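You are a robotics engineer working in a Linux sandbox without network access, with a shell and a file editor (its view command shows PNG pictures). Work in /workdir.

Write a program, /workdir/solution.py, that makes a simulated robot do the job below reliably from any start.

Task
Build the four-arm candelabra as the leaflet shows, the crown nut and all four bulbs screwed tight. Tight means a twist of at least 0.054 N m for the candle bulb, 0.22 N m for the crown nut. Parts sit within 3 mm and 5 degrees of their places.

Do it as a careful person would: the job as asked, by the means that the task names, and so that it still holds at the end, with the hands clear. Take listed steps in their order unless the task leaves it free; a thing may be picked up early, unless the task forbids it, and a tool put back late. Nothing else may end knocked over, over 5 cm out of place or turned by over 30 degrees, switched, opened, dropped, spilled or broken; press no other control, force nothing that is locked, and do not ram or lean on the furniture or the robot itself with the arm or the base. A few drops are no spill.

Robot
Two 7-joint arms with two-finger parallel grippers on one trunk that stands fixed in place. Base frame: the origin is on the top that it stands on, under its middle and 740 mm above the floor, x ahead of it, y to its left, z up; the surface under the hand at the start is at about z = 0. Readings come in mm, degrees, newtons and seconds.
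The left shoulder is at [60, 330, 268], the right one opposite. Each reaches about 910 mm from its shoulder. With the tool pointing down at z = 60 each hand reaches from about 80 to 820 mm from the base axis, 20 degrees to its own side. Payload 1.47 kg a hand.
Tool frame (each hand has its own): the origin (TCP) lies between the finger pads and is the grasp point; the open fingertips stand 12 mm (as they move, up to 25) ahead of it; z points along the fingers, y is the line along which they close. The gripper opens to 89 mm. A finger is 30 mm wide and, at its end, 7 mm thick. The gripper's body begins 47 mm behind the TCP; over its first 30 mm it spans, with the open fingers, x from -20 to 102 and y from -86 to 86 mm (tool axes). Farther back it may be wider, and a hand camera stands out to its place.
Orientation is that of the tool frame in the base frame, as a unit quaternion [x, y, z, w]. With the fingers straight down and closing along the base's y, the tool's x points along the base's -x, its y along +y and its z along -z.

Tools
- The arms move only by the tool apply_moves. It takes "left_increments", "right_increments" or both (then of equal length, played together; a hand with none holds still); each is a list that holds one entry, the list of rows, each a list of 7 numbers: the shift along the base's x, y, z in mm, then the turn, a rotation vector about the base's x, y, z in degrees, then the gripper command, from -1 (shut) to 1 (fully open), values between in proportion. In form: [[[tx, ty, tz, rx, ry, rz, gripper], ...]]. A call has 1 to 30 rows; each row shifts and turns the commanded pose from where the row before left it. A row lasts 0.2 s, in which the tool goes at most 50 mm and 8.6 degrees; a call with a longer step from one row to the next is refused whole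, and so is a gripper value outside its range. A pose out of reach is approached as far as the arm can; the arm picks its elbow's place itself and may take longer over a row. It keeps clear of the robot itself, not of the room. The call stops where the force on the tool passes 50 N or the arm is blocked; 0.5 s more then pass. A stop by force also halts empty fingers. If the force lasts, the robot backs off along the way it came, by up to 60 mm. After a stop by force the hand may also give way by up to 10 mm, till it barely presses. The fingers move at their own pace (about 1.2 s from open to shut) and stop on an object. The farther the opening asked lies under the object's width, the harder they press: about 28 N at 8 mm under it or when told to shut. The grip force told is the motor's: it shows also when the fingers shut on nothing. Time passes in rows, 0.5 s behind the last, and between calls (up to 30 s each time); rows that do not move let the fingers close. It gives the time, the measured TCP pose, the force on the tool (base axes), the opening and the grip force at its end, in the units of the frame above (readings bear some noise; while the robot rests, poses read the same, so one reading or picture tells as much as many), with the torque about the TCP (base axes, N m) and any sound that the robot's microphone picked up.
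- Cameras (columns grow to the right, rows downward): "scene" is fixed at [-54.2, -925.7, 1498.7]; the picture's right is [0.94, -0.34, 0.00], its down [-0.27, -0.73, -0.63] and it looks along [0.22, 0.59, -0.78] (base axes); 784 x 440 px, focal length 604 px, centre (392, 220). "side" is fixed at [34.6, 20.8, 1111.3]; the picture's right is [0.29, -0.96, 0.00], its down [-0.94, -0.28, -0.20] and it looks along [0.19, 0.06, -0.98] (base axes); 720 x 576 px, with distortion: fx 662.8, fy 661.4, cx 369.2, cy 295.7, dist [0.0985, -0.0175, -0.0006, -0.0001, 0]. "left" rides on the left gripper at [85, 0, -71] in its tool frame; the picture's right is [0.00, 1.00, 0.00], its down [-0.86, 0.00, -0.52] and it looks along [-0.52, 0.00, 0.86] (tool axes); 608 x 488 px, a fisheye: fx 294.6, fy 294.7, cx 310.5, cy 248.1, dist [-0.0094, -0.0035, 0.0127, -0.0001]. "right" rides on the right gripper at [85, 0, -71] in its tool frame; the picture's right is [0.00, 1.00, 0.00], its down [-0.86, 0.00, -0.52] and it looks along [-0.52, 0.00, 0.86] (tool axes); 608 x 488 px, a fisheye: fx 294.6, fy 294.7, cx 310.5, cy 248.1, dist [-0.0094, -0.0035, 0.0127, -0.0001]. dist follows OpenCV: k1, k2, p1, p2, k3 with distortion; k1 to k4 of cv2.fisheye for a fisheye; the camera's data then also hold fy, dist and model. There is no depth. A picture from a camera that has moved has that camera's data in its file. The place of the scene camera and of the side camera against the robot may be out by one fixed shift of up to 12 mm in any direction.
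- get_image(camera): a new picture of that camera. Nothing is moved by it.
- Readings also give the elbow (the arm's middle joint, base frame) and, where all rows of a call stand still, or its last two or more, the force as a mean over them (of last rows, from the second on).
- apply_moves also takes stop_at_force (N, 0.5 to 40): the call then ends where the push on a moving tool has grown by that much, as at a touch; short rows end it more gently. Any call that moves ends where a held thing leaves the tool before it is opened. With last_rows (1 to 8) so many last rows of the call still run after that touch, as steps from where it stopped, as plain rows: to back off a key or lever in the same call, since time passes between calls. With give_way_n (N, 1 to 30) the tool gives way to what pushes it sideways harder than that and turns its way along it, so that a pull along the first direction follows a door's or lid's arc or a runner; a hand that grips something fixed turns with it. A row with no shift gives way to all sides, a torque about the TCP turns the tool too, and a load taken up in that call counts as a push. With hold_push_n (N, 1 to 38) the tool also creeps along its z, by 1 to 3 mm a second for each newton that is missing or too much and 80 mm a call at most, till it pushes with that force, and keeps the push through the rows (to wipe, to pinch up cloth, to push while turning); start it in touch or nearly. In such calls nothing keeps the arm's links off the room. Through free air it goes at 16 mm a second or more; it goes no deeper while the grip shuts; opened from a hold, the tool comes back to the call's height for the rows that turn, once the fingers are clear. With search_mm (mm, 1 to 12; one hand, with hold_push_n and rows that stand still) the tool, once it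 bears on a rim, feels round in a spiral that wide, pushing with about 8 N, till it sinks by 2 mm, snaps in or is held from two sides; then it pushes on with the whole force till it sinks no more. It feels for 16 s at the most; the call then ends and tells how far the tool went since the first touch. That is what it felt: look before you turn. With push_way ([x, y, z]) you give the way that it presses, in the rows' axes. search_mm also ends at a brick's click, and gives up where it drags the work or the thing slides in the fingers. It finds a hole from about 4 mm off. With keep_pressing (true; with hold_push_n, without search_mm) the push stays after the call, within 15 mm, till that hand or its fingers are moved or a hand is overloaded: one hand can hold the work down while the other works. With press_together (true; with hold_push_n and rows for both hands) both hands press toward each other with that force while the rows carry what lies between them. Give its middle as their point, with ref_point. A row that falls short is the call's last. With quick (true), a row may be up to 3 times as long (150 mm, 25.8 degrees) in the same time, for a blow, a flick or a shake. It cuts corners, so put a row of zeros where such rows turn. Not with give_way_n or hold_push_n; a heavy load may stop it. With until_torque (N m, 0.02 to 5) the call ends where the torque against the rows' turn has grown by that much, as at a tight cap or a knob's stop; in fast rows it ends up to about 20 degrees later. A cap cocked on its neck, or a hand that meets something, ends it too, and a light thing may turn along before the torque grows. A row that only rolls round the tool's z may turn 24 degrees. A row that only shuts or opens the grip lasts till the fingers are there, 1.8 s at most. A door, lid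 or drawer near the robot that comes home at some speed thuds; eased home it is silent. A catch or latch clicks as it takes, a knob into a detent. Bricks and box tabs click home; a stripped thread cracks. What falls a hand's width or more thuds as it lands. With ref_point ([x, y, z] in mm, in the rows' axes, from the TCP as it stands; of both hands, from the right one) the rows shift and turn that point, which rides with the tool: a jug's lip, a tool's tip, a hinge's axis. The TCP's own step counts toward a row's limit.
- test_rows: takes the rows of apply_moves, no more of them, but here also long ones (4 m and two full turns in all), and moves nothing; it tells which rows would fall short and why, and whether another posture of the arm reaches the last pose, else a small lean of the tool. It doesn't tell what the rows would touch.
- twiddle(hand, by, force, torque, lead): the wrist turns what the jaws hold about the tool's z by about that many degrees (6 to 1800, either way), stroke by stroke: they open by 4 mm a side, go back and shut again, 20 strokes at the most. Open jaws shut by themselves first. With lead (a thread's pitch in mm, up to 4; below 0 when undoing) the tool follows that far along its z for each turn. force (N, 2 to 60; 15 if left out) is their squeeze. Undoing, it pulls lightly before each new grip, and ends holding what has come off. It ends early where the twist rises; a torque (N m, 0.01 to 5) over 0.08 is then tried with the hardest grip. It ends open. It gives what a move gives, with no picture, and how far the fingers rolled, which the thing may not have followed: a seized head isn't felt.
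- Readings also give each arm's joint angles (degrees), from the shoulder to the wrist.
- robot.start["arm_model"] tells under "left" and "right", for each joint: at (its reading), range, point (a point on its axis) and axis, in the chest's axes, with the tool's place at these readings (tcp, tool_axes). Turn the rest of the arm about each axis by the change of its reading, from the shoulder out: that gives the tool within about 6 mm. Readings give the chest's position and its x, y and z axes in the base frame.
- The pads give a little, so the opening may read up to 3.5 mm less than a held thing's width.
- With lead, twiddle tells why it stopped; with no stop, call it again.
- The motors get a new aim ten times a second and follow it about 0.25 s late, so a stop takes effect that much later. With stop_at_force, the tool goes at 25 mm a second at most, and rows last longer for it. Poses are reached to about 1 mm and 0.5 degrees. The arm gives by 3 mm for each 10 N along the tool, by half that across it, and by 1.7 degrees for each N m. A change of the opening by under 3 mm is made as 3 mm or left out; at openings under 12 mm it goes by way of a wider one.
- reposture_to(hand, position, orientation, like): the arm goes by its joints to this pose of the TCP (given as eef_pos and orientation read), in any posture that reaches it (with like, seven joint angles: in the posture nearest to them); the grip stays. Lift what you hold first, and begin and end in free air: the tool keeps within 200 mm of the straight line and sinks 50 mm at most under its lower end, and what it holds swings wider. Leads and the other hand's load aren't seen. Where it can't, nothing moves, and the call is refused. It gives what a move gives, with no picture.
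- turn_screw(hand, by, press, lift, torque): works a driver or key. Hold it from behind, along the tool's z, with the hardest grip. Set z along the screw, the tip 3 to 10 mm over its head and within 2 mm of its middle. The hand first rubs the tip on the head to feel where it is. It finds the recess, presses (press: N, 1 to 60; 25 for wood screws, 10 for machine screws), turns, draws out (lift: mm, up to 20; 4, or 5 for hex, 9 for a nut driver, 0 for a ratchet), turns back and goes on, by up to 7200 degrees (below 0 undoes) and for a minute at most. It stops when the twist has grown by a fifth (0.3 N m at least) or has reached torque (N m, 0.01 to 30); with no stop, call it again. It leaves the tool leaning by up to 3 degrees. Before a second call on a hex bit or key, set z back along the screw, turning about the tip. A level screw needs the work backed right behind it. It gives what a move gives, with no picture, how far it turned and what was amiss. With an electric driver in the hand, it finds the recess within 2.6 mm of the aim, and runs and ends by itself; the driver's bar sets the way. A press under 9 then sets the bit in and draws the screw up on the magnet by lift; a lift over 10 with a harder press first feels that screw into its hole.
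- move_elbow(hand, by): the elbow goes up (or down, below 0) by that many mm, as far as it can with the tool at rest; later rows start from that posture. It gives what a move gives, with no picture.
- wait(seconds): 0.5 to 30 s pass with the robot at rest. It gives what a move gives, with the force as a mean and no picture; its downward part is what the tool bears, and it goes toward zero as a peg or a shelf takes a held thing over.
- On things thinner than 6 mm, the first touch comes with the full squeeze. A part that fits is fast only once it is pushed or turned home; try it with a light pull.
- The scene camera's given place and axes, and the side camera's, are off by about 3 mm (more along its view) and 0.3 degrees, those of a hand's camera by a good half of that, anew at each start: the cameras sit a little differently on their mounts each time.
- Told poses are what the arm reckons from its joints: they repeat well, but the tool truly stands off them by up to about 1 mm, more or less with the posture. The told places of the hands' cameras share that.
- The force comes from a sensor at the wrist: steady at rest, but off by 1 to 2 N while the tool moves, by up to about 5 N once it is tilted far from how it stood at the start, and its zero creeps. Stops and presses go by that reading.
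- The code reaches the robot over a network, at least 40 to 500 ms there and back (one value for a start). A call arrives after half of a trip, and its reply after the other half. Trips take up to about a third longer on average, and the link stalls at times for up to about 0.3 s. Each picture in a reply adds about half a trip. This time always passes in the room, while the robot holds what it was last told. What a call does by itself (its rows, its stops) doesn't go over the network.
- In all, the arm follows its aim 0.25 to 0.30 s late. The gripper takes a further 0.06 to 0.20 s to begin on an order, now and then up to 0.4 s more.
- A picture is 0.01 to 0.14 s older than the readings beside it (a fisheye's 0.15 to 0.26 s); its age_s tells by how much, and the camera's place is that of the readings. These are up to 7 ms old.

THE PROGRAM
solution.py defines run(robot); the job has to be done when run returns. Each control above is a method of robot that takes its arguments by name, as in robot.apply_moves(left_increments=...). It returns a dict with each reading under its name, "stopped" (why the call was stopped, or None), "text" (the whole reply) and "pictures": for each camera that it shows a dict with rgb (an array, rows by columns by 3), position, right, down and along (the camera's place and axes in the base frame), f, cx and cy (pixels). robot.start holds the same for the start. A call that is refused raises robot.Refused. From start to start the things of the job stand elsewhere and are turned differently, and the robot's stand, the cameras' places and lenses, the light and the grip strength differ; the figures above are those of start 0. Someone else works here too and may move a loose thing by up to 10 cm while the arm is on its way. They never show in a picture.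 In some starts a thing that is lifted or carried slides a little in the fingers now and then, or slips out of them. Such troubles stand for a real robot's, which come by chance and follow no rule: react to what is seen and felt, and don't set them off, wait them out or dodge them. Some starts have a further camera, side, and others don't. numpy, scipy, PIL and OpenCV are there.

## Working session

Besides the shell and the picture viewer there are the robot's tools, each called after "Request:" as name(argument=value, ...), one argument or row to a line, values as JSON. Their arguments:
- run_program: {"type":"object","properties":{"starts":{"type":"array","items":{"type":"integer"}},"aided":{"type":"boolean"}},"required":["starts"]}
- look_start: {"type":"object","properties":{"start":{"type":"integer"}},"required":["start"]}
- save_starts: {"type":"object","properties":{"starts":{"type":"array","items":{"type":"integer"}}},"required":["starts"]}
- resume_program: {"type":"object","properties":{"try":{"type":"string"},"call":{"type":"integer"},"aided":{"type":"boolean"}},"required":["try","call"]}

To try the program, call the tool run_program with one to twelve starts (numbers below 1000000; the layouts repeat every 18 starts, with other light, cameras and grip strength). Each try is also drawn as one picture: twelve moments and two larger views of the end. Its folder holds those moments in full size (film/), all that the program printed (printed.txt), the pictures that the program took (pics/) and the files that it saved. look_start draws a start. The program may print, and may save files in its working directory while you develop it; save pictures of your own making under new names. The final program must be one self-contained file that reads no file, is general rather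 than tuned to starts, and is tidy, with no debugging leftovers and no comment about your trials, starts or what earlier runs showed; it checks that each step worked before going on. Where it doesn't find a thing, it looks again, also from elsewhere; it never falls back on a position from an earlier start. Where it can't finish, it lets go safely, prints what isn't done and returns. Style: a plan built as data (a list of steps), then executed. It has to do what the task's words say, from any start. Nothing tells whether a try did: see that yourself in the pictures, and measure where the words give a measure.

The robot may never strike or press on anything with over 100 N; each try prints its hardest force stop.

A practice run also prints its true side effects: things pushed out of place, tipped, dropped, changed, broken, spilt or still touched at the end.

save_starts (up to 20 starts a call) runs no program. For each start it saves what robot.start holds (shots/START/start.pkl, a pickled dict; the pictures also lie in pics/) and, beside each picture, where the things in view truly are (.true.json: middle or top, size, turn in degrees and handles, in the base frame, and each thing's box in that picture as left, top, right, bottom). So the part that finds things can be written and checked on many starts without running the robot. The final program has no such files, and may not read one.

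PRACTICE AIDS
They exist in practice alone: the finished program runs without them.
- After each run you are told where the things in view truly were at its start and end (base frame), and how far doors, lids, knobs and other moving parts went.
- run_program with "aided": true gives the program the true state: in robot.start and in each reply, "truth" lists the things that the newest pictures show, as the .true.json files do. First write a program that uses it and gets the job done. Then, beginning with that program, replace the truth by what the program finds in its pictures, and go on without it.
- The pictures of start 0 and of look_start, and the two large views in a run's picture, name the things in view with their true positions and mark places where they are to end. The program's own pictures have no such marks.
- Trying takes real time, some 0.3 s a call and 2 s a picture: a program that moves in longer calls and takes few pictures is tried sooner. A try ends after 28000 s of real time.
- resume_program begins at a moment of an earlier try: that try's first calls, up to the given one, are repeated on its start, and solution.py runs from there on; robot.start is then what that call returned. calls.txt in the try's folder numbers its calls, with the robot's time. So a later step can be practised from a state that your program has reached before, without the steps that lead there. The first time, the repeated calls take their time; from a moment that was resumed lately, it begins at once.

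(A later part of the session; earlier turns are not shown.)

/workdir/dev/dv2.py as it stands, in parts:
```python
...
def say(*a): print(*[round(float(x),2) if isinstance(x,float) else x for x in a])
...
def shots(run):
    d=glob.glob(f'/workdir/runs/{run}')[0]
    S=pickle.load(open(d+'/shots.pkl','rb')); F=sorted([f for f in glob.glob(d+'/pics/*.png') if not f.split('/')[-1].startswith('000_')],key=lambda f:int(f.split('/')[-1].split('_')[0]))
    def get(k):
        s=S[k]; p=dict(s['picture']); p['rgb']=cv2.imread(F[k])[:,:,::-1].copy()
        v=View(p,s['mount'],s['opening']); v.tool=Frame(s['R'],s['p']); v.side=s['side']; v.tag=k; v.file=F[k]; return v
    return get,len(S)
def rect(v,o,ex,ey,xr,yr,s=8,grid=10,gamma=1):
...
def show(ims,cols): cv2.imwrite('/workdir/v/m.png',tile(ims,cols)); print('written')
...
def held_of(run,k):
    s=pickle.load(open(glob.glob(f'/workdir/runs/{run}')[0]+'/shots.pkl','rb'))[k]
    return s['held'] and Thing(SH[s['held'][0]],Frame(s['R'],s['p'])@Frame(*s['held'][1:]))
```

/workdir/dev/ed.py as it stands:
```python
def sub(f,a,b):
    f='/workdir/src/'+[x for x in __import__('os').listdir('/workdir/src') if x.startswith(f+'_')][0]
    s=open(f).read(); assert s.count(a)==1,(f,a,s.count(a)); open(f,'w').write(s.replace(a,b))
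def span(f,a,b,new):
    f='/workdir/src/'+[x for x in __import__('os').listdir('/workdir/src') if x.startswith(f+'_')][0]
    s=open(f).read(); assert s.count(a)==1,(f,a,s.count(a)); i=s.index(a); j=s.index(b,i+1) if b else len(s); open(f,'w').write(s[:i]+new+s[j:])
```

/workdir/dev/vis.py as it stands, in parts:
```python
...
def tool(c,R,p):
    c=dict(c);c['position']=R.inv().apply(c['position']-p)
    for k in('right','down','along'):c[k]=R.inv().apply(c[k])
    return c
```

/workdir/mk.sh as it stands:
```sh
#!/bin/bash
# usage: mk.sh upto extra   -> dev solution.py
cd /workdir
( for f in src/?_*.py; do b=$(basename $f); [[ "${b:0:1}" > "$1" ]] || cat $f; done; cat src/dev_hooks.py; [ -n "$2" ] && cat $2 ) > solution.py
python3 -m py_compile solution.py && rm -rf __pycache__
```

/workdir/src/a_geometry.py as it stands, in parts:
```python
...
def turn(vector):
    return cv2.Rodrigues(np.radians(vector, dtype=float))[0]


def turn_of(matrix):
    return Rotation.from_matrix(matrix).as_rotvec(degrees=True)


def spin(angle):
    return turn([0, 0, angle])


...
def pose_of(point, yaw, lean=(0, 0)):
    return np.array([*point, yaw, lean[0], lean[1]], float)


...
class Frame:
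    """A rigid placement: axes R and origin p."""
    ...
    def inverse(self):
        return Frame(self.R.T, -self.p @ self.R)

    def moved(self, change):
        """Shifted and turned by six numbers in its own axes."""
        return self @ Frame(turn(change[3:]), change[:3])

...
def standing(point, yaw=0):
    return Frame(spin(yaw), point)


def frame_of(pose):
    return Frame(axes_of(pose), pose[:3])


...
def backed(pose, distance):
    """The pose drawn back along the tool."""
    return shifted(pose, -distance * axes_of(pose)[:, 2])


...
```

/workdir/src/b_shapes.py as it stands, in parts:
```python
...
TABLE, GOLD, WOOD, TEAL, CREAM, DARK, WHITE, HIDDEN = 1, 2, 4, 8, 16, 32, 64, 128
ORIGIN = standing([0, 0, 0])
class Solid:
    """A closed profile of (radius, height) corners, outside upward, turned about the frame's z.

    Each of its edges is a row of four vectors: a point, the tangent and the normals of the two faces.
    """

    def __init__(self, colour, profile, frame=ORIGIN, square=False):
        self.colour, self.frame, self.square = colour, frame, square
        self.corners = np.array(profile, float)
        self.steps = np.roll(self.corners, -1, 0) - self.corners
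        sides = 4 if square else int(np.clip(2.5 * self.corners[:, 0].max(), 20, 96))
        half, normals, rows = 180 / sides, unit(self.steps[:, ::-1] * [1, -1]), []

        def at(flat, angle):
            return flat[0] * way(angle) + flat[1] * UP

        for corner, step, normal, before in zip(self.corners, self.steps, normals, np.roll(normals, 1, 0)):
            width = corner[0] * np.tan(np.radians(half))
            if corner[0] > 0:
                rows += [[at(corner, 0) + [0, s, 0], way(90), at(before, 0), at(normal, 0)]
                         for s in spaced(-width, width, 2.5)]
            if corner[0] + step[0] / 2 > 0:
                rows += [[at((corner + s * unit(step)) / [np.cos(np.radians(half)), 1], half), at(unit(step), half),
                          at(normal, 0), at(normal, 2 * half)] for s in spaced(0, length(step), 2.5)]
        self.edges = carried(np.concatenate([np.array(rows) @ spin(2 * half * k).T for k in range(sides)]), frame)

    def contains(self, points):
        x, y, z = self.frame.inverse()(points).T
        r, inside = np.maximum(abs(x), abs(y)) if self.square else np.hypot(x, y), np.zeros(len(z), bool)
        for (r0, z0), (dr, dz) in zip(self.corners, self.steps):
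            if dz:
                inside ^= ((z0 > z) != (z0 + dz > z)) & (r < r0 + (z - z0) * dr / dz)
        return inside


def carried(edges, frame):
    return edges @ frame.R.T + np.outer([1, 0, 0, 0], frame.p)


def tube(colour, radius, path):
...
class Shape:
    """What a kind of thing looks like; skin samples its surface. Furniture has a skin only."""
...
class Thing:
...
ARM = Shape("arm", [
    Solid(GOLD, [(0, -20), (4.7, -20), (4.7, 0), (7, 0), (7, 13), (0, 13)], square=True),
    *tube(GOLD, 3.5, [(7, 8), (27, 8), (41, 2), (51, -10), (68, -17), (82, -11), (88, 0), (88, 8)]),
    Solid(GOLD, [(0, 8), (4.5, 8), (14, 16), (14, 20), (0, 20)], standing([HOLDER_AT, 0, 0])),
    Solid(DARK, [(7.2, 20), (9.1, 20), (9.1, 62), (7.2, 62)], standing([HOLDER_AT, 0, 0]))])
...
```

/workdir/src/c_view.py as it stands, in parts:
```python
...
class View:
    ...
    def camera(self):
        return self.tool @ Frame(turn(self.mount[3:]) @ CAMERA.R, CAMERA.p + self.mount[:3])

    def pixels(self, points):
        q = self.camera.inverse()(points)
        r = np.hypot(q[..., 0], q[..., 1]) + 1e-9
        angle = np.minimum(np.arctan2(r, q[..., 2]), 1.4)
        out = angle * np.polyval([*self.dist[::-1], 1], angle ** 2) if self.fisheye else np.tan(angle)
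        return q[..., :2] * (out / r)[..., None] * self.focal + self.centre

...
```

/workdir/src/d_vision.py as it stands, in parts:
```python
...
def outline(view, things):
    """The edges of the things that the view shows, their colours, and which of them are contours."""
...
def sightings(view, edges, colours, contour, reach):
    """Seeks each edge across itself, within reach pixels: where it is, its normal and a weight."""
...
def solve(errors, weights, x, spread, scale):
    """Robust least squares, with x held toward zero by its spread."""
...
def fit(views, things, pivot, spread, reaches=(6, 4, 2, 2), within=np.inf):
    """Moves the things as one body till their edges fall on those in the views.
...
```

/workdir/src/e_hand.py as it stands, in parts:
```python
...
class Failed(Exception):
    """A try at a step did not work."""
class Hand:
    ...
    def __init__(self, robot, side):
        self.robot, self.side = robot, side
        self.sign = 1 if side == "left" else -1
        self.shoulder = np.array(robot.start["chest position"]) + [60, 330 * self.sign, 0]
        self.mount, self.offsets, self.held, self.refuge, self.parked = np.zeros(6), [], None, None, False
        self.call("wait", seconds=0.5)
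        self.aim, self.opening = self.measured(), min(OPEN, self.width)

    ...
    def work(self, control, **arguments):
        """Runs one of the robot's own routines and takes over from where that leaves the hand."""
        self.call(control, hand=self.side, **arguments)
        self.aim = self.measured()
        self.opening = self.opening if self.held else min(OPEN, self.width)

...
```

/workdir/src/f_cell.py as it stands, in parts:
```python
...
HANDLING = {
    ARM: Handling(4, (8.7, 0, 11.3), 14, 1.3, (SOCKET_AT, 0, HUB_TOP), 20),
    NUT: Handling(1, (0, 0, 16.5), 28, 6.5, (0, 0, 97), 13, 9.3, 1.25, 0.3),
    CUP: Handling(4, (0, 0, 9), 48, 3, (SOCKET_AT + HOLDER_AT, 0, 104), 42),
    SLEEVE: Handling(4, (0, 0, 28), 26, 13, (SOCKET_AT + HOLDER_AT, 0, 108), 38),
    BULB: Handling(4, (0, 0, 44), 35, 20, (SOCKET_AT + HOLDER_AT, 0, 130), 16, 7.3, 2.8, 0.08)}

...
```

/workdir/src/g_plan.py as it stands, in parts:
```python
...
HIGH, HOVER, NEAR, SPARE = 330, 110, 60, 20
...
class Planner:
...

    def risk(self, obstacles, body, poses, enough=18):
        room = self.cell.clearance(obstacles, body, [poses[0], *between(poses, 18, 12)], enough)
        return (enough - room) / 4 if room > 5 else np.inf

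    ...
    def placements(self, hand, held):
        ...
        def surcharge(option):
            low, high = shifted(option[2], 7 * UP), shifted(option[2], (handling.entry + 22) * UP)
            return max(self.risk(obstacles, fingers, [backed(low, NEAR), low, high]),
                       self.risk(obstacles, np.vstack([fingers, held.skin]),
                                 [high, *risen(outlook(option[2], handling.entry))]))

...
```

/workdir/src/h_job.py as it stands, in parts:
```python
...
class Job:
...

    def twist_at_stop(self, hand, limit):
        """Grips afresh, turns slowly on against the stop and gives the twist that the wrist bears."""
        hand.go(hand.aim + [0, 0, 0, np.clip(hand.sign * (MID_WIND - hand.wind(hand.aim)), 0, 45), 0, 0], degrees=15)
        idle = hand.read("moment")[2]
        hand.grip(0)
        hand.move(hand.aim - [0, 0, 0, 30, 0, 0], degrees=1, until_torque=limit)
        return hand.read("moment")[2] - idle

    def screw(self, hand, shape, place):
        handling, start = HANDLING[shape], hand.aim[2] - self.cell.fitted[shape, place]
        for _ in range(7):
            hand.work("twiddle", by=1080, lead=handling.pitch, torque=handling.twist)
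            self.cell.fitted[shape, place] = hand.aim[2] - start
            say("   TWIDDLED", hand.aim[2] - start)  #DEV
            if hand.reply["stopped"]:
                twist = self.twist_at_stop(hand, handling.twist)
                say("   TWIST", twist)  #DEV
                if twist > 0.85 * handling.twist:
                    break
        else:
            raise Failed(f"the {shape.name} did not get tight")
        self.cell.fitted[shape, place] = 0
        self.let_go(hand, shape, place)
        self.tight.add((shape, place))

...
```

```bash
cd /workdir && awk '/TWIST -0.25/,/FAILED/' runs/019_start0/log.txt | cut -c1-260 | head -24; grep -n "twiddle" runs/019_start0/calls.txt | head -5; cat > dev/u9.py <<'E'
from dv2 import *
get,n=shots('017_start0'); ims=[]
G=frame_of(pose_of([8.7,0,26],180))
for k0 in (12,15):
    v=get(k0); F=v.tool@G.inverse()
    for k in (k0+1,k0+2):
        w=get(k); w.labels[w.labels==HIDDEN]=0
        print(k,F.inverse()(w.camera.p))
        ims.append(rect(w,F.p,F.R[:,0],F.R[:,2],(-20,110),(-30,70),7,10,.7))
show(ims,2)
E
python3 dev/u9.py
```

```text
   TWIST -0.25
   . 710.1 l twidd [328.1  80.1 128.9  54.3   0.1  -0.3] F [0.7 0.4 0.1] Mz 0.0 w 41.6 j7 -76.1 {'by': 1080, 'lead': 1.25, 'torque': 0.3} {'stopped': 'the twist at the wrist rose to the torque asked for', 'fingers rolled': 1.0, 'strokes': 2}
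   TWIDDLED 1.0
   . 711.6 l apply [328.3  80.1 129.   99.3   0.1  -0.3] F [ 0.2  1.  -0.7] Mz 0.0 w 41.6 j7 -33.1  
   . 712.9 l apply [327.8  80.  128.9  99.2   0.2  -0.3] F [-1.7  0.3  0. ] Mz -0.04 w 27.6 j7 -33.2  
   . 714.0 l apply [327.8  79.9 128.9  97.9   0.1  -0.3] F [-0.3  0.9 -0.5] Mz -0.06 w 27.6 j7 -34.4 {'until_torque': 0.3} {'stopped': 'stopped in row 3 (left hand): the torque grew by the amount asked; the commanded pose is now the measured one'}
   TWIST -0.06
   . 725.9 l twidd [327.8  79.6 128.8  96.8  -0.   -0.2] F [ 0.1  0.7 -0.5] Mz 0.01 w 42.0 j7 -35.5 {'by': 1080, 'lead': 1.25, 'torque': 0.3} {'stopped': 'the twist at the wrist rose to the torque asked for', 'fingers rolled': 1.0, 'strokes': 2}
   TWIDDLED 0.9
   . 727.0 l apply [327.7  79.4 128.9 122.2  -0.   -0.2] F [ 0.3  0.5 -0.5] Mz 0.0 w 42.0 j7 -11.1  
   . 728.5 l apply [328.   79.7 128.8 122.1  -0.   -0.2] F [ 1.6  1.2 -0.2] Mz 0.12 w 28.8 j7 -11.2  
   . 735.7 l apply [327.8  79.7 128.7  97.3   0.1  -0.1] F [-0.1  0.6 -0.3] Mz -0.17 w 27.6 j7 -35.5 {'until_torque': 0.3} {'stopped': 'stopped in row 26 (left hand): the torque grew by the amount asked; the commanded pose is now the measured one'}
   TWIST -0.17
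   . 747.3 l twidd [327.9  79.2 128.6  95.9  -0.1  -0.1] F [0.1 0.8 0.1] Mz 0.0 w 42.0 j7 -36.8 {'by': 1080, 'lead': 1.25, 'torque': 0.3} {'stopped': 'the twist at the wrist rose to the torque asked for', 'fingers rolled': 0.0, 'strokes': 2}
   TWIDDLED 0.7
   . 748.5 l apply [327.8  79.4 128.5 122.1  -0.1  -0.1] F [0.1 0.7 0.1] Mz 0.01 w 42.0 j7 -11.6  
   . 750.0 l apply [328.2  79.3 128.5 122.1  -0.1  -0.1] F [1.8 1.5 0. ] Mz 0.14 w 28.8 j7 -11.6  
   . 756.9 l apply [327.8  78.5 128.6  96.6   0.    0. ] F [ 0.2  0.6 -0.1] Mz -0.01 w 27.6 j7 -36.7 {'until_torque': 0.3} {'stopped': 'stopped in row 27 (left hand): the torque grew by the amount asked; the commanded pose is now the measured one'}
   TWIST -0.02
   . 768.8 l twidd [327.8  78.1 128.5  93.8   0.    0.2] F [ 0.1  0.4 -0.4] Mz 0.0 w 42.0 j7 -39.7 {'by': 1080, 'lead': 1.25, 'torque': 0.3} {'stopped': 'the twist at the wrist rose to the torque asked for', 'fingers rolled': 1.0, 'strokes': 2}
   TWIDDLED 0.6
   . 769.9 l apply [328.   78.5 128.4 122.1   0.   -0. ] F [ 0.1  0.3 -0.3] Mz 0.01 w 42.0 j7 -12.2  
   . 771.4 l apply [328.5  78.7 128.4 122.   -0.1   0.1] F [ 1.5  1.9 -0.3] Mz -0.04 w 28.8 j7 -12.3  
   . 778.5 l apply [327.7  78.2 128.2  93.4   0.    0.2] F [0.5 1.  0.1] Mz 0.05 w 27.6 j7 -40.5 {'until_torque': 0.3} {'stopped': 'stopped in row 30 (left hand): the torque grew by the amount asked; the commanded pose is now the measured one'}
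248:248 606.4 s twiddle
249:249 670.1 s twiddle
250:250 694.2 s twiddle
254:254 710.1 s twiddle
258:258 725.9 s twiddle
13 [  -2.76 -166.26    0.3 ]
14 [  -1.97 -155.97  -43.95]
16 [176.86 -11.94  -0.01]
17 [167.78 -14.53 -24.27]
written
```

View /workdir/v/m.png

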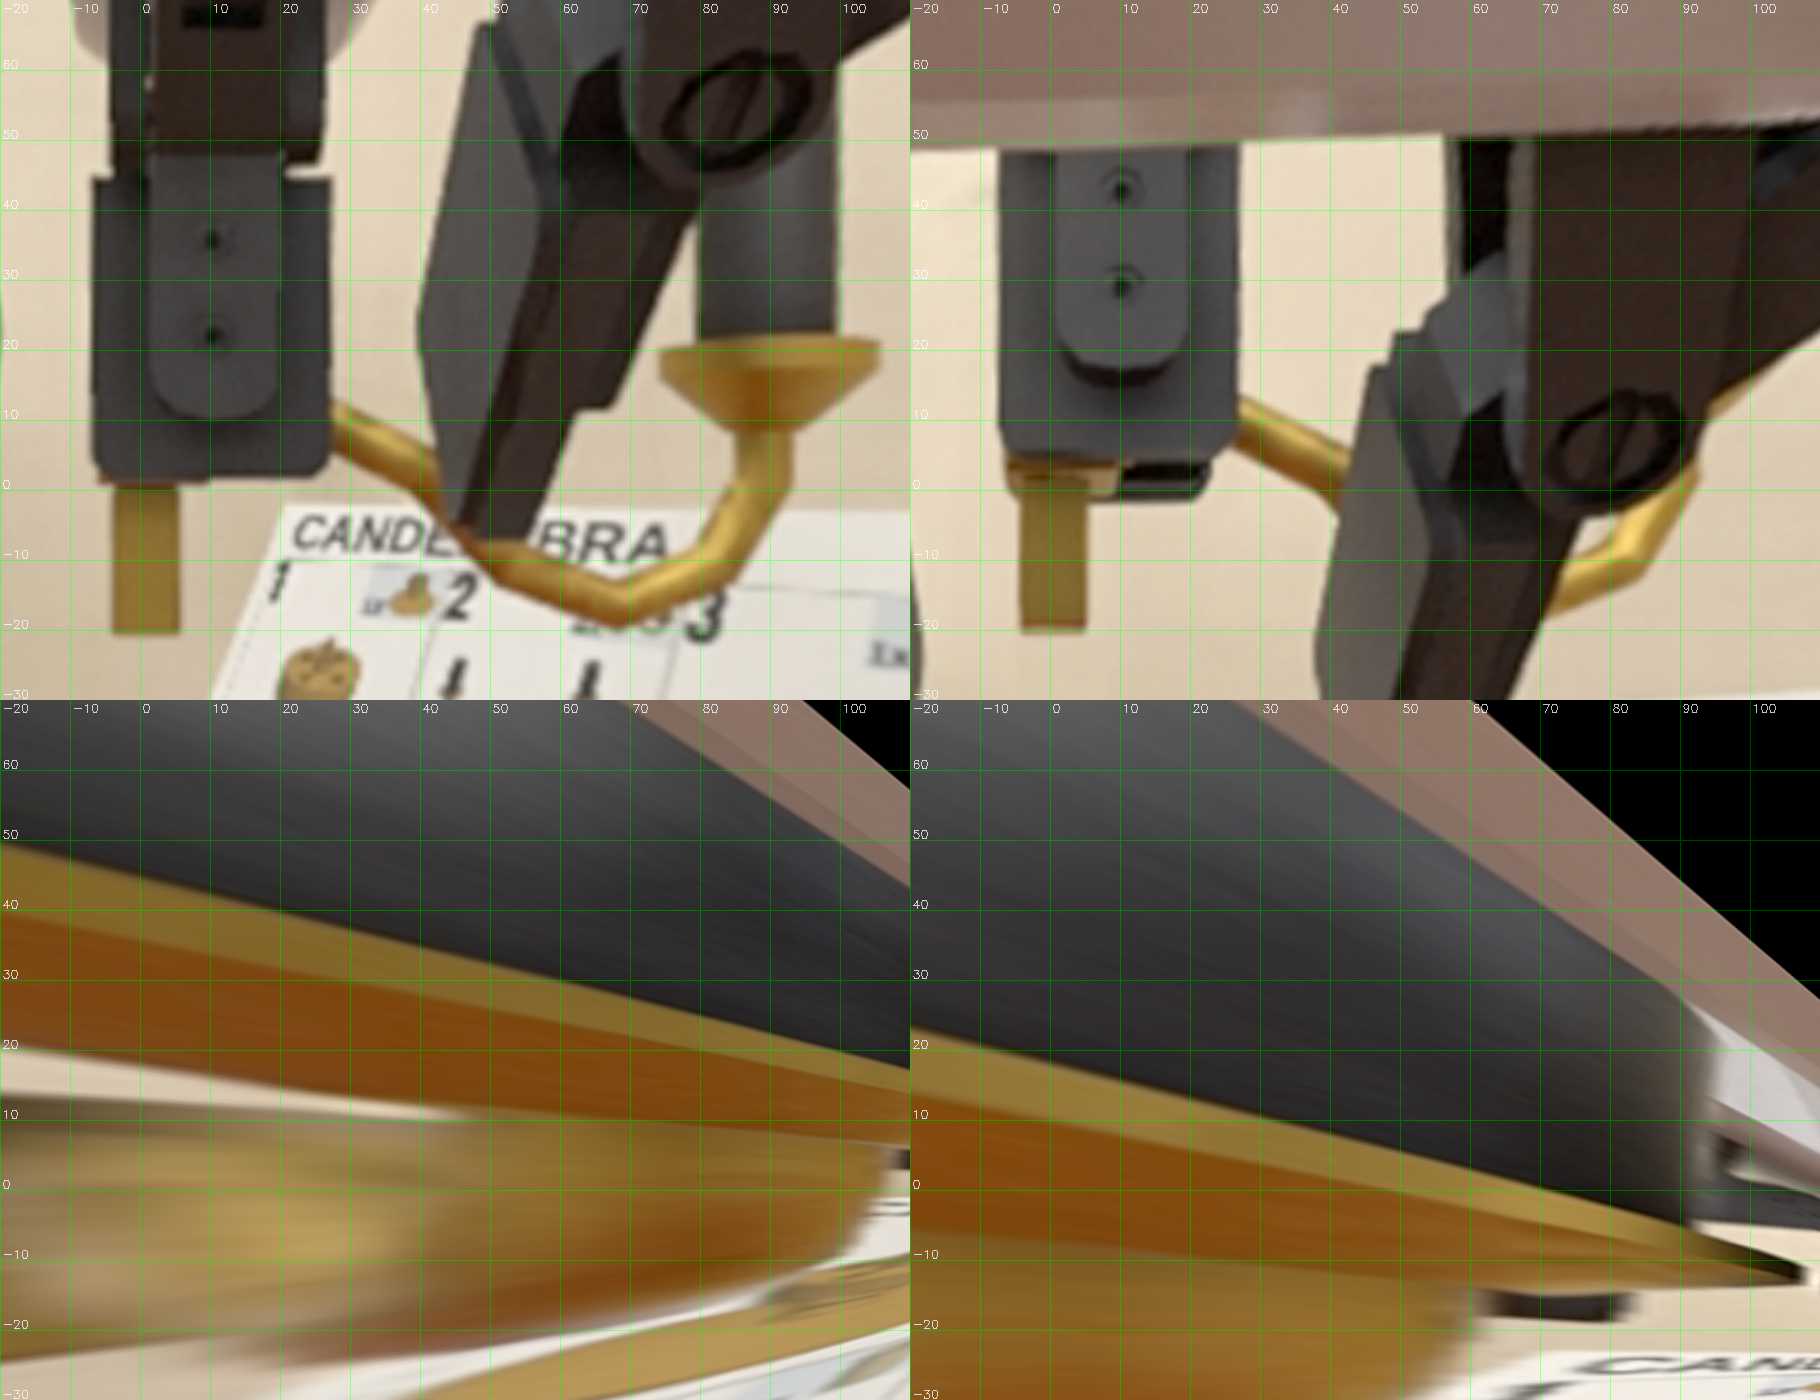

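```bash
cd /workdir/dev && python3 - <<'E'
from ed import *
sub('b','''    def __init__(self, colour, profile, frame=ORIGIN, square=False):
        self.colour, self.frame, self.square = colour, frame, square
''','''    def __init__(self, colour, profile, frame=ORIGIN, oblong=0):
        self.colour, self.frame, self.oblong = colour, frame, oblong
''')
sub('b','sides = 4 if square else','sides = 4 if oblong else')
sub('b','''        self.edges = carried(np.concatenate([np.array(rows) @ spin(2 * half * k).T for k in range(sides)]), frame)
''','''        edges = np.concatenate([np.array(rows) @ spin(2 * half * k).T for k in range(sides)])
        edges[:, 0, 0] *= oblong or 1
        self.edges = carried(edges, frame)
''')
sub('b','np.maximum(abs(x), abs(y)) if self.square else','np.maximum(abs(x) / self.oblong, abs(y)) if self.oblong else')
sub('b','''    Each of its edges is''','''    With oblong it has four sides, and is that many times as long as wide.
    Each of its edges is''')
sub('b','''    Solid(GOLD, [(0, -20), (4.7, -20), (4.7, 0), (7, 0), (7, 13), (0, 13)], square=True),
    *tube(GOLD, 3.5, [(7, 8),''','''    Solid(GOLD, [(0, -20), (4.6, -20), (4.6, 0), (0, 0)], oblong=1),
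    Solid(GOLD, [(0, 0), (7, 0), (7, 13), (0, 13)], standing([1, 0, 0]), oblong=8 / 7),
    *tube(GOLD, 3.5, [(9, 8),''')
sub('b','square=True','oblong=1')
span('h','    def twist_at_stop(','        self.cell.fitted[shape, place] = 0','''    def screw(self, hand, shape, place):
        """Turns stroke by stroke till a fresh grip meets the full twist at once."""
        handling, start = HANDLING[shape], hand.aim[2] - self.cell.fitted[shape, place]
        for _ in range(7):
            hand.work("twiddle", by=1080, lead=handling.pitch, torque=handling.twist)
            self.cell.fitted[shape, place] = hand.aim[2] - start
            say("   TWIDDLED", hand.aim[2] - start, hand.reply["stopped"], hand.reply.get("fingers rolled"))  #DEV
            if "torque asked for" in str(hand.reply["stopped"]) and abs(hand.reply["fingers rolled"]) < 30:
                break
        else:
            raise Failed(f"the {shape.name} did not get tight")
''')
sub('f','1.25, 0.3)','1.25, 0.35)'); sub('f','2.8, 0.08)','2.8, 0.1)')
sub('g','''    def risk(self, obstacles, body, poses, enough=18):''','''    def risk(self, obstacles, body, poses, enough=18, least=5):''')
sub('g','if room > 5 else','if room > least else')
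sub('g','''self.risk(obstacles, fingers, [backed(low, NEAR), low, high]),''','''self.risk(obstacles, fingers, [backed(low, NEAR), low, high], least=3),''')
E
cat > /workdir/dev/refine.py <<'E'
from dv2 import *
def refine(build,p0,groups,free,prior=1.5,iters=5):
    """groups: list of [views, frame, spread]"""
    p=np.array(p0,float); F=list(np.flatnonzero(free))
    for it in range(iters):
        sh=build(p); alts=[]
        for j in F:
            for d in(.02,-.02):
                q=p.copy(); q[j]+=d; a=build(q)
                if len(a.edges)==len(sh.edges): break
            alts.append((a.edges[:,0]-sh.edges[:,0])/d)
        H=np.eye(len(F))/prior**2; g=(p-p0)[F]/prior**2; sup=[]; tree=cKDTree(sh.edges[:,:2].reshape(-1,6))
        for G in groups:
            views,fr,spread=G
            m,f=fit(views,[Thing(sh,fr)],fr,spread,(3,2,2)); fr=G[1]=m@fr; sup.append(f)
            J=[];r=[];W=[]
            for v in views:
                e,c,s=outline(v,[Thing(sh,fr)])
                if not len(e): continue
                at,n,w=sightings(v,e,c,s,3 if it<2 else 2)
                idx=tree.query(carried(e,fr.inverse())[:,:2].reshape(-1,6))[1]; P=sh.edges[idx,0]
                res=lambda P,fr=fr: np.sum((v.pixels(fr(P))-at)*n,1)
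                r0=res(P); cols=[(res(P+.02*a[idx])-r0)/.02 for a in alts]+[(res(P,fr.moved(.02*np.eye(6)[k]))-r0)/.02 for k in np.flatnonzero(spread)]
                J.append(np.array(cols).T); r.append(r0); W.append(w/(1+(r0/.6)**2)/4)
            J=np.vstack(J); r=np.concatenate(r); W=np.concatenate(W); A=J.T*W@J; b=J.T*W@r; n=len(F)
            N=A[n:,n:]+np.diag(1/np.array(spread,float)[np.flatnonzero(spread)]**2)
            K=A[:n,n:]@np.linalg.inv(N); H+=A[:n,:n]-K@A[n:,:n]; g+=b[:n]-K@b[n:]
        p[F]-=np.linalg.solve(H,g); print(it,np.mean(sup).round(3),p.round(1),flush=True)
    print('sigma',np.sqrt(np.diag(np.linalg.inv(H))).round(2))
    return p
def load(run): 
    get,n=shots(run); S=pickle.load(open(glob.glob(f'/workdir/runs/{run}')[0]+'/shots.pkl','rb')); return get,S
E
cat > /workdir/dev/r1.py <<'E'
from refine import *
def build(p):
    t,tb,x0,x1,bw,bh,r,H,d0,d1,d2,dr,hr,hi,ht=p[:15]; path=[(x1,p[15]),*p[16:26].reshape(5,2),(H,p[26]),(H,d0)]
    return Shape('arm',[Solid(GOLD,[(0,tb),(t,tb),(t,0),(0,0)],oblong=1),Solid(GOLD,[(0,0),(bw,0),(bw,bh),(0,bh)],standing([(x0+x1)/2,0,0]),oblong=(x1-x0)/2/bw),
      *tube(GOLD,r,path),Solid(GOLD,[(0,d0),(4.5,d0),(dr,d1),(dr,d2),(0,d2)],standing([H,0,0])),Solid(DARK,[(hi,d2),(hr,d2),(hr,ht),(hi,ht)],standing([H,0,0]))])
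p0=np.array([4.6,-20,-7,9,7,13,3.5,88,8,16,20,14,9.1,7.2,62,8,27,8,41,2,51,-10,68,-17,82,-11,0.])
groups=[]
run='019_start0'; get,S=load(run)
for ks,P,y in(((22,23),[419.9,308.5,36],169),((28,29),[431.7,367.5,36],169),((34,35),[443.2,426.4,36],169),((40,41),[454.5,485.2,36],169)):
    groups.append([[get(k) for k in ks],standing(P,y)@Frame(turn([0,2,0]),[0,0,0]),[2,2,0,1,1,2]])
for ks in((24,25,26),(30,31,32),(36,37,38),(42,43,44,45,46)):
    V=[get(k) for k in ks]; th=held_of(run,ks[0]); fr=V[0].tool.inverse()@th.frame
    for v in V: v.tool=ORIGIN
    groups.append([V,fr,[2,.5,0,.3,1,.3]])
st=standing([327.8,79.8,0],17.9)
for place in range(4):
    groups.append([[get(k) for k in range(49,55)]+[get(k) for k in (74,75)],st@standing(spin(90*place)@[21,0,84],90*place),[1,1,0,1,1,2]]) if place!=3 else 0
g2,_=load('017_start0'); G=frame_of(pose_of([8.7,0,26],180)); F=g2(12).tool@G.inverse(); W=[g2(13)]
for w in W: w.labels=np.where(w.labels==HIDDEN,0,w.labels).astype(np.uint8)
m,f=fit(W,[Thing(ARM,F)],F,[3,0,3,0,2,0],(8,4,2)); groups.append([W,m@F,[2,.5,2,0,1,0]])
p=refine(build,p0,groups,np.ones(len(p0)))
for G in groups: print(G[1].p,turn_of(G[1].R))
E
cd /workdir && ./mk.sh z && cd dev && (nohup python3 r1.py > /tmp/r1.log 2>&1 &) 
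```

```text
(no output)
```

Request:
run_program(
  starts=[1],
)

```text
start 1: the program crashed; ended at 766 s after 312 calls; force stops 0; side effects: candel cup is still touched; picture: runs/020_start1/film.png
truly, at the start (base frame, mm): candelabra stand middle [334.0, -14.0, 55.0], turned -31.0 degrees; candelabra arm middle [417.0, 390.0, 54.0], turned 163.0 degrees; enamel drip cup middle [150.0, 274.0, 7.0], turned -103.0 degrees; candle sleeve middle [281.0, -159.0, 19.0], turned -70.0 degrees; candelabra arm middle [399.0, 333.0, 54.0], turned 163.0 degrees; enamel drip cup middle [248.0, 369.0, 7.0], turned -80.0 degrees; candle sleeve middle [200.0, -222.0, 19.0], turned -103.0 degrees; candelabra arm middle [382.0, 275.0, 54.0], turned 163.0 degrees; enamel drip cup middle [164.0, 140.0, 7.0], turned -113.0 degrees; candle sleeve middle [242.0, -283.0, 19.0], turned -82.0 degrees; candelabra arm middle [365.0, 218.0, 54.0], turned 163.0 degrees; enamel drip cup middle [239.0, 184.0, 7.0], turned -84.0 degrees; candle sleeve middle [344.0, -341.0, 19.0], turned -72.0 degrees; candle bulb middle [441.0, -206.0, 51.0], turned 80.0 degrees; candle bulb middle [431.0, -265.0, 51.0], turned 80.0 degrees; candle bulb middle [420.0, -325.0, 51.0], turned 80.0 degrees
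truly, at the end (base frame, mm): candelabra stand middle [333.0, -14.0, 55.0], turned -31.0 degrees; candelabra arm middle [298.0, -73.0, 104.0], turned -121.0 degrees; enamel drip cup middle [163.0, 210.0, 243.0], turned -106.0 degrees; candle sleeve middle [281.0, -159.0, 19.0], turned -70.0 degrees; candelabra arm middle [369.0, 45.0, 104.0], turned 59.0 degrees; enamel drip cup middle [239.0, 43.0, 111.0], turned -21.0 degrees; candle sleeve middle [200.0, -222.0, 19.0], turned -103.0 degrees; candelabra arm middle [392.0, -49.0, 104.0], turned -31.0 degrees; enamel drip cup middle [389.0, 80.0, 111.0], turned -130.0 degrees; candle sleeve middle [242.0, -283.0, 19.0], turned -82.0 degrees; candelabra arm middle [275.0, 22.0, 104.0], turned 149.0 degrees; enamel drip cup middle [427.0, -70.0, 111.0], turned -117.0 degrees; candle sleeve middle [344.0, -341.0, 19.0], turned -72.0 degrees; candle bulb middle [441.0, -206.0, 51.0], turned 80.0 degrees; candle bulb middle [431.0, -265.0, 51.0], turned 80.0 degrees; candle bulb middle [420.0, -325.0, 51.0], turned 80.0 degrees
set on drip cup 4: no place for the drip cup is in reach
Traceback (most recent call last):
  File "solution.py", line 1338, in run
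    if not carry_out(job, step):
           ~~~~~~~~~^^^^^^^^^^^
  File "solution.py", line 1325, in carry_out
    job.survey()
    ~~~~~~~~~~^^
  File "solution.py", line 1089, in survey
    self.cell.find_furniture(views)
    ~~~~~~~~~~~~~~~~~~~~~~~~^^^^^^^
  File "solution.py", line 810, in find_furniture
    self.furniture += [Thing(shape, frame) for frame in guesses(views, shape, ORIGIN, spots, allowed, 1)]
                                                        ~~~~~~~^^^^^^^^^^^^^^^^^^^^^^^^^^^^^^^^^^^^^^^^^
  File "solution.py", line 501, in guesses
    likely = spots[share(views, spots[:, None] + on[:6], colours[:6]).mean(1) > 0.45]
                   ~~~~~~~~~~~~~~~~~~~~~~~~~~~~~~~~~~~~~~~~~~~~~~~~~~~~~~~^^^
numpy.exceptions.AxisError: axis 1 is out of bounds for array of dimension 0
```

```bash
cd /workdir && cat /tmp/r1.log; grep -v "^   \. \|# pic" runs/020_start1/log.txt | cut -c1-330 | tail -75;  tail -8 runs/020_start1/log.txt | cut -c1-300
```

```text
0 0.613 [  4.7 -20.9  -6.8   9.    6.8  13.2   3.5  87.9   8.   16.1  20.2  13.9   8.9   7.   62.1   8.2  27.    8.6  41.    1.9  51.2 -10.2  67.7 -16.9  81.5 -10.8   0.4]
1 0.625 [  4.7 -20.7  -6.6   9.    6.7  13.3   3.6  87.9   8.1  16.2  20.2  13.9   8.8   6.8  62.2   8.4  27.1   8.8  41.    2.1  51.3 -10.3  67.7 -16.8  81.2 -10.7   0.6]
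2 0.628 [  4.7 -20.8  -6.6   9.    6.7  13.4   3.6  88.    7.9  16.1  20.2  13.9   8.8   6.7  62.2   8.4  27.1   9.   41.    2.2  51.2 -10.2  67.8 -16.8  81.2 -10.6   0.6]
3 0.588 [  4.7 -20.7  -6.6   8.9   6.6  13.5   3.6  88.    7.8  16.1  20.1  13.9   8.7   6.7  62.2   8.5  27.2   9.2  41.    2.3  51.1 -10.   68.2 -17.1  81.2 -10.6   0.6]
4 0.562 [  4.7 -20.8  -6.5   8.9   6.6  13.8   3.7  88.    7.6  16.1  20.1  13.9   8.8   6.6  62.1   8.5  27.2   9.2  41.    2.3  51.1 -10.   68.1 -17.   81.3 -10.6   0.6]
sigma [0.08 0.67 0.35 0.39 0.11 0.38 0.05 0.39 0.51 0.42 0.38 0.1  0.08 0.12 0.3  0.99 1.22 0.64 1.05 0.95 1.02 0.97 1.19 0.78 1.08 1.12 1.28]
[420.59 308.36  36.03] [ -3.21   0.74 168.82]
[432.63 367.27  36.04] [ -2.93   0.74 168.95]
[444.   426.28  36.03] [ -3.11   0.5  168.92]
[455.51 484.95  36.04] [ -3.12   0.86 168.94]
[ 9.92  0.02 26.16] [ -0.25 178.37  -0.35]
[ 9.83  0.02 26.21] [ -0.48 177.86   0.21]
[ 9.94 -0.07 25.77] [ -0.23 178.2   -0.3 ]
[ 9.47  0.01 26.06] [ -0.31 178.01  -0.08]
[347.68  87.33  84.01] [ 0.01  1.41 17.28]
[321.21 100.47  84.  ] [  0.09  -0.69 106.74]
[307.86  74.46  84.  ] [   0.93    0.31 -161.9 ]
[326.24  82.72 276.99] [  0.24   0.14 -40.05]
   TWIDDLED 2.15 None 900.0
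   TWIDDLED 1.25 the twist at the wrist rose to the torque asked for 146.0
   TWIDDLED 1.05 the twist at the wrist rose to the torque asked for 1.0
   STAYED crown nut 0.68 [1.  0.6 0.2]
STEP set on drip cup 1 0
TAKE drip cup left [238.2 183.9   7. ] [238.2 183.9  25.4 195.7  -0.   -0. ] 0.63
   MEASURE 0.71 [239.1 184.8   0. ] [0.  0.  0.7]
   MEASURE 0.53 [238.9 184.4   0. ] [0.  0.  2.8]
   GAUGE 54 drip cup 0.22 [-0.3 -0.   0. ] 0.36 [-2.  -0.   1.8] [ 0.  -1.1 -0. ]
SET drip cup 0 [426.6 -69.7 128.5 164.   -0.1   0. ] 0.01
   GAUGE 55 drip cup 0.15 [-0.3 -0.   0. ] 0.27 [-2.2  0.   2.1] [ 0.  -1.4  0. ]
   TRACK 0.74 [-1.3  0.2  0. ] -0.22
   SIGHT 0.58 [ 1.1 -0.5  0. ]
   GAUGE 56 drip cup 0.1 [-0.2  0.  -0. ] 0.2 [-2.1  0.   2. ] [-0.  -1.2 -0. ]
   SIGHT 0.56 [ 1.  -0.4  0. ]
   TOUCH [ 0.2 -0.5  1.4]
   STAYED drip cup 0.35 [ 0.3 -0.6 -0. ]
STEP set on drip cup 2 0
TAKE drip cup right [163.3 139.8   7. ] [163.3 139.8  25.4   0.6   0.    0. ] 0.91
   MEASURE 0.8 [163.6 140.1   0. ] [0.  0.  0.7]
   MEASURE 0.81 [163.7 140.2   0. ] [0.  0.  0.7]
   GAUGE 60 drip cup 0.78 [-0.6  0.1  0. ] 0.78 [-1.   0.1  0.5] [-0.  -0.8 -0. ]
SET drip cup 1 [387.7  80.7 129.  -15.7   0.    0.8] 0.08
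   GAUGE 61 drip cup 0.83 [0.1 0.  0. ] 0.8 [-0.4 -0.   0.7] [-0.  -0.8 -0. ]
   TRACK 0.75 [ 1.3 -1.1  0. ] 0.52
   SIGHT 0.48 [0.7 1.2 0. ]
   GAUGE 62 drip cup 0.75 [-0.   0.1  0. ] 0.76 [-0.5  0.   0.7] [-0.  -0.7 -0. ]
   SIGHT 0.49 [0.8 1.2 0. ]
   TOUCH [-0.   0.2  0.8]
   STAYED drip cup 0.72 [0.5 1.  0.3]
STEP set on drip cup 3 0
TAKE drip cup right [247.4 368.9   7. ] [ 247.3  368.5   28.8 -105.    -0.    15. ] 3.59
   MEASURE 0.94 [247.1 369.5   0. ] [ 0.   0.  -0.1]
   MEASURE 0.76 [247.3 369.2   0. ] [ 0.   0.  -0.1]
   GAUGE 66 drip cup 0.55 [-0.4 -0.   0. ] 0.57 [-0.2 -0.1 -0.3] [ 0.  -0.6 -0. ]
SET drip cup 2 [239.4  41.1 132.4 -45.8  -0.1  15.1] 1.51
   GAUGE 67 drip cup 0.73 [-0.3  0.1 -0. ] 0.72 [-0.   0.1 -0. ] [-0.  -1.1  0. ]
   TRACK 0.77 [0.6 2.1 0. ] 0.12
   SIGHT 0.6 [-1.5  0.3  0. ]
   GAUGE 68 drip cup 0.77 [-0. -0.  0.] 0.73 [ 0.2 -0.   0.1] [-0.  -1.4 -0. ]
   SIGHT 0.6 [-1.4  0.2  0. ]
   TOUCH [ 0.6 -0.2 -0. ]
   STAYED drip cup 0.69 [-1.4  0.5 -0.3]
STEP set on drip cup 4 0
TAKE drip cup right [149.1 274.7   7. ] [ 149.8  273.9   30.1 -224.9   -0.   -25. ] 5.48
   unreachable right [ 149.8  273.9   30.1 -224.9   -0.   -25. ] right hand would fall short: row 6, 7 (row 6: the arm would meet the other arm; short by 6.0 mm and 5.0 degrees; another posture of the arm reaches the last pose)
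TAKE drip cup right [149.1 274.7   7. ] [ 150.   274.2   30.1 -209.9    0.   -25. ] 5.51
   MEASURE 0.85 [148.7 275.1   0. ] [0. 0. 0.]
   MEASURE 0.84 [148.4 275.3   0. ] [0.  0.  0.1]
   GAUGE 72 drip cup 0.32 [-0.9 -0.1  0. ] 0.44 [-1.7 -0.   0.8] [ 0.  -0.7  0. ]
SET drip cup 3 [ 280.7 -107.8  132.9 -210.7   -0.1  -24.9] 2.49
   unreachable right [ 280.7 -107.8  132.9 -210.7   -0.1  -24.9] right hand would fall short: row 1 (row 1: the arm would meet the other arm; short by 13.0 mm and 0.0 degrees; another posture of the arm reaches the last pose)
SET drip cup 3 [ 279.4 -108.6  132.9 -255.7   -0.1  -24.9] 2.49
   unreachable right [ 279.4 -108.6  132.9 -255.7   -0.1  -24.9] right hand would fall short: row 1 (row 1: the arm would meet the other arm; short by 13.0 mm and 0.0 degrees; another posture of the arm reaches the last pose)
SET drip cup 3 [ 279.9 -108.5  132.9 -240.7   -0.1  -24.9] 2.49
   unreachable right [ 279.9 -108.5  132.9 -240.7   -0.1  -24.9] right hand would fall short: row 1 (row 1: the arm would meet the other arm; short by 13.0 mm and 0.0 degrees; another posture of the arm reaches the last pose)
SET drip cup 3 [ 280.8 -105.8  132.9 -150.7   -0.1  -24.9] 2.49
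   unreachable right [ 280.8 -105.8  132.9 -150.7   -0.1  -24.9] right hand would fall short: row 1 (row 1: the arm would meet the other arm; short by 13.0 mm and 0.0 degrees; another posture of the arm reaches the last pose)
SET drip cup 3 [ 279.7 -104.9  132.9 -105.7   -0.1  -24.9] 2.49
   unreachable right [ 279.7 -104.9  132.9 -105.7   -0.1  -24.9] right hand would fall short: row 1 (row 1: the arm would meet the other arm; short by 13.0 mm and 0.0 degrees; another posture of the arm reaches the last pose)
SET drip cup 3 [ 279.2 -104.8  132.9  -90.7   -0.1  -24.9] 2.49
   unreachable right [ 279.2 -104.8  132.9  -90.7   -0.1  -24.9] right hand would fall short: row 1 (row 1: the arm would meet the other arm; short by 13.0 mm and 0.0 degrees; another posture of the arm reaches the last pose)
SET drip cup 3 [ 278.2 -104.9  132.9  -60.7   -0.1  -24.9] 2.49
   unreachable right [ 278.2 -104.9  132.9  -60.7   -0.1  -24.9] right hand would fall short: row 1 (row 1: the arm would meet the other arm; short by 13.0 mm and 0.0 degrees; another posture of the arm reaches the last pose)
SET drip cup 3 [ 277.2 -106.1  132.9  -15.7   -0.1  -24.9] 2.49
   unreachable right [ 277.2 -106.1  132.9  -15.7   -0.1  -24.9] right hand would fall short: row 1 (row 1: the arm would meet the other arm; short by 13.0 mm and 0.0 degrees; another posture of the arm reaches the last pose)
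SET drip cup 3 [ 280.9 -107.3  132.9 -195.7   -0.1  -24.9] 2.49
   unreachable right [ 280.9 -107.3  132.9 -195.7   -0.1  -24.9] right hand would fall short: row 1 (row 1: the arm would meet the other arm; short by 13.0 mm and 0.0 degrees; another posture of the arm reaches the last pose)
SET drip cup 3 [ 281.  -106.8  132.9 -180.7   -0.1  -24.9] 2.49
   unreachable right [ 281.  -106.8  132.9 -180.7   -0.1  -24.9] right hand would fall short: row 1 (row 1: the arm would meet the other arm; short by 13.0 mm and 0.0 degrees; another posture of the arm reaches the last pose)
SET drip cup 3 [ 280.1 -105.1  132.9 -120.7   -0.1  -24.9] 2.49
   unreachable right [ 280.1 -105.1  132.9 -120.7   -0.1  -24.9] right hand would fall short: row 1 (row 1: the arm would meet the other arm; short by 13.0 mm and 0.0 degrees; another posture of the arm reaches the last pose)
SET drip cup 3 [ 277.8 -105.2  132.9  -45.7   -0.1  -24.9] 2.49
   unreachable right [ 277.8 -105.2  132.9  -45.7   -0.1  -24.9] right hand would fall short: row 1 (row 1: the arm would meet the other arm; short by 13.0 mm and 0.0 degrees; another posture of the arm reaches the last pose)
FAILED set on drip cup 4 no place for the drip cup is in reach
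   . 757.5 r apply [ 162.1  210.7  266.6 -212.9    1.6  -23.2] F [-0.2 -0.5  0.1] Mz -0.02 w 48.8 j7 95.9  {'right hand out of reach, approached as far as the arm can': 'row 1 (row 1: the arm would meet the other arm; short by 32.0 mm and 0.0 degrees)'}
   . 758.7 r apply [ 162.1  210.7  266.6 -212.7    1.5  -23.2] F [-0.2 -0.3  0. ] Mz -0.01 w 48.8 j7 95.9  
   . 759.8 r apply [ 162.1  210.7  266.6 -212.7    1.5  -23.2] F [-0.2 -0.4 -0.1] Mz -0.02 w 48.8 j7 95.9  {'right hand out of reach, approached as far as the arm can': 'row 1 (row 1: the arm would meet the other arm; short by 32.0 mm and 0.0 degrees)'}
   . 761.1 r apply [ 162.1  210.7  266.6 -212.7    1.5  -23.2] F [-0.1 -0.4  0. ] Mz -0.02 w 48.8 j7 95.9  
   . 762.2 r apply [ 162.1  210.7  266.6 -212.9    1.6  -23.2] F [-0.2 -0.4 -0.1] Mz -0.02 w 48.8 j7 95.9  {'right hand out of reach, approached as far as the arm can': 'row 1 (row 1: the arm would meet the other arm; short by 32.0 mm and 0.0 degrees)'}
   . 763.5 r apply [ 162.1  210.7  266.6 -212.7    1.5  -23.2] F [-0.2 -0.5  0.1] Mz -0.02 w 48.8 j7 95.9  
   . 764.7 r apply [ 162.1  210.7  266.6 -212.7    1.5  -23.2] F [-0.2 -0.4  0. ] Mz -0.02 w 48.8 j7 95.9  {'right hand out of reach, approached as far as the arm can': 'row 1 (row 1: the arm would meet the other arm; short by 32.0 mm and 0.0 degrees)'}
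   . 766.0 r apply [ 162.1  210.7  266.6 -212.7    1.5  -23.2] F [-0.2 -0.4  0. ] Mz -0.02 w 48.8 j7 95.9  
```

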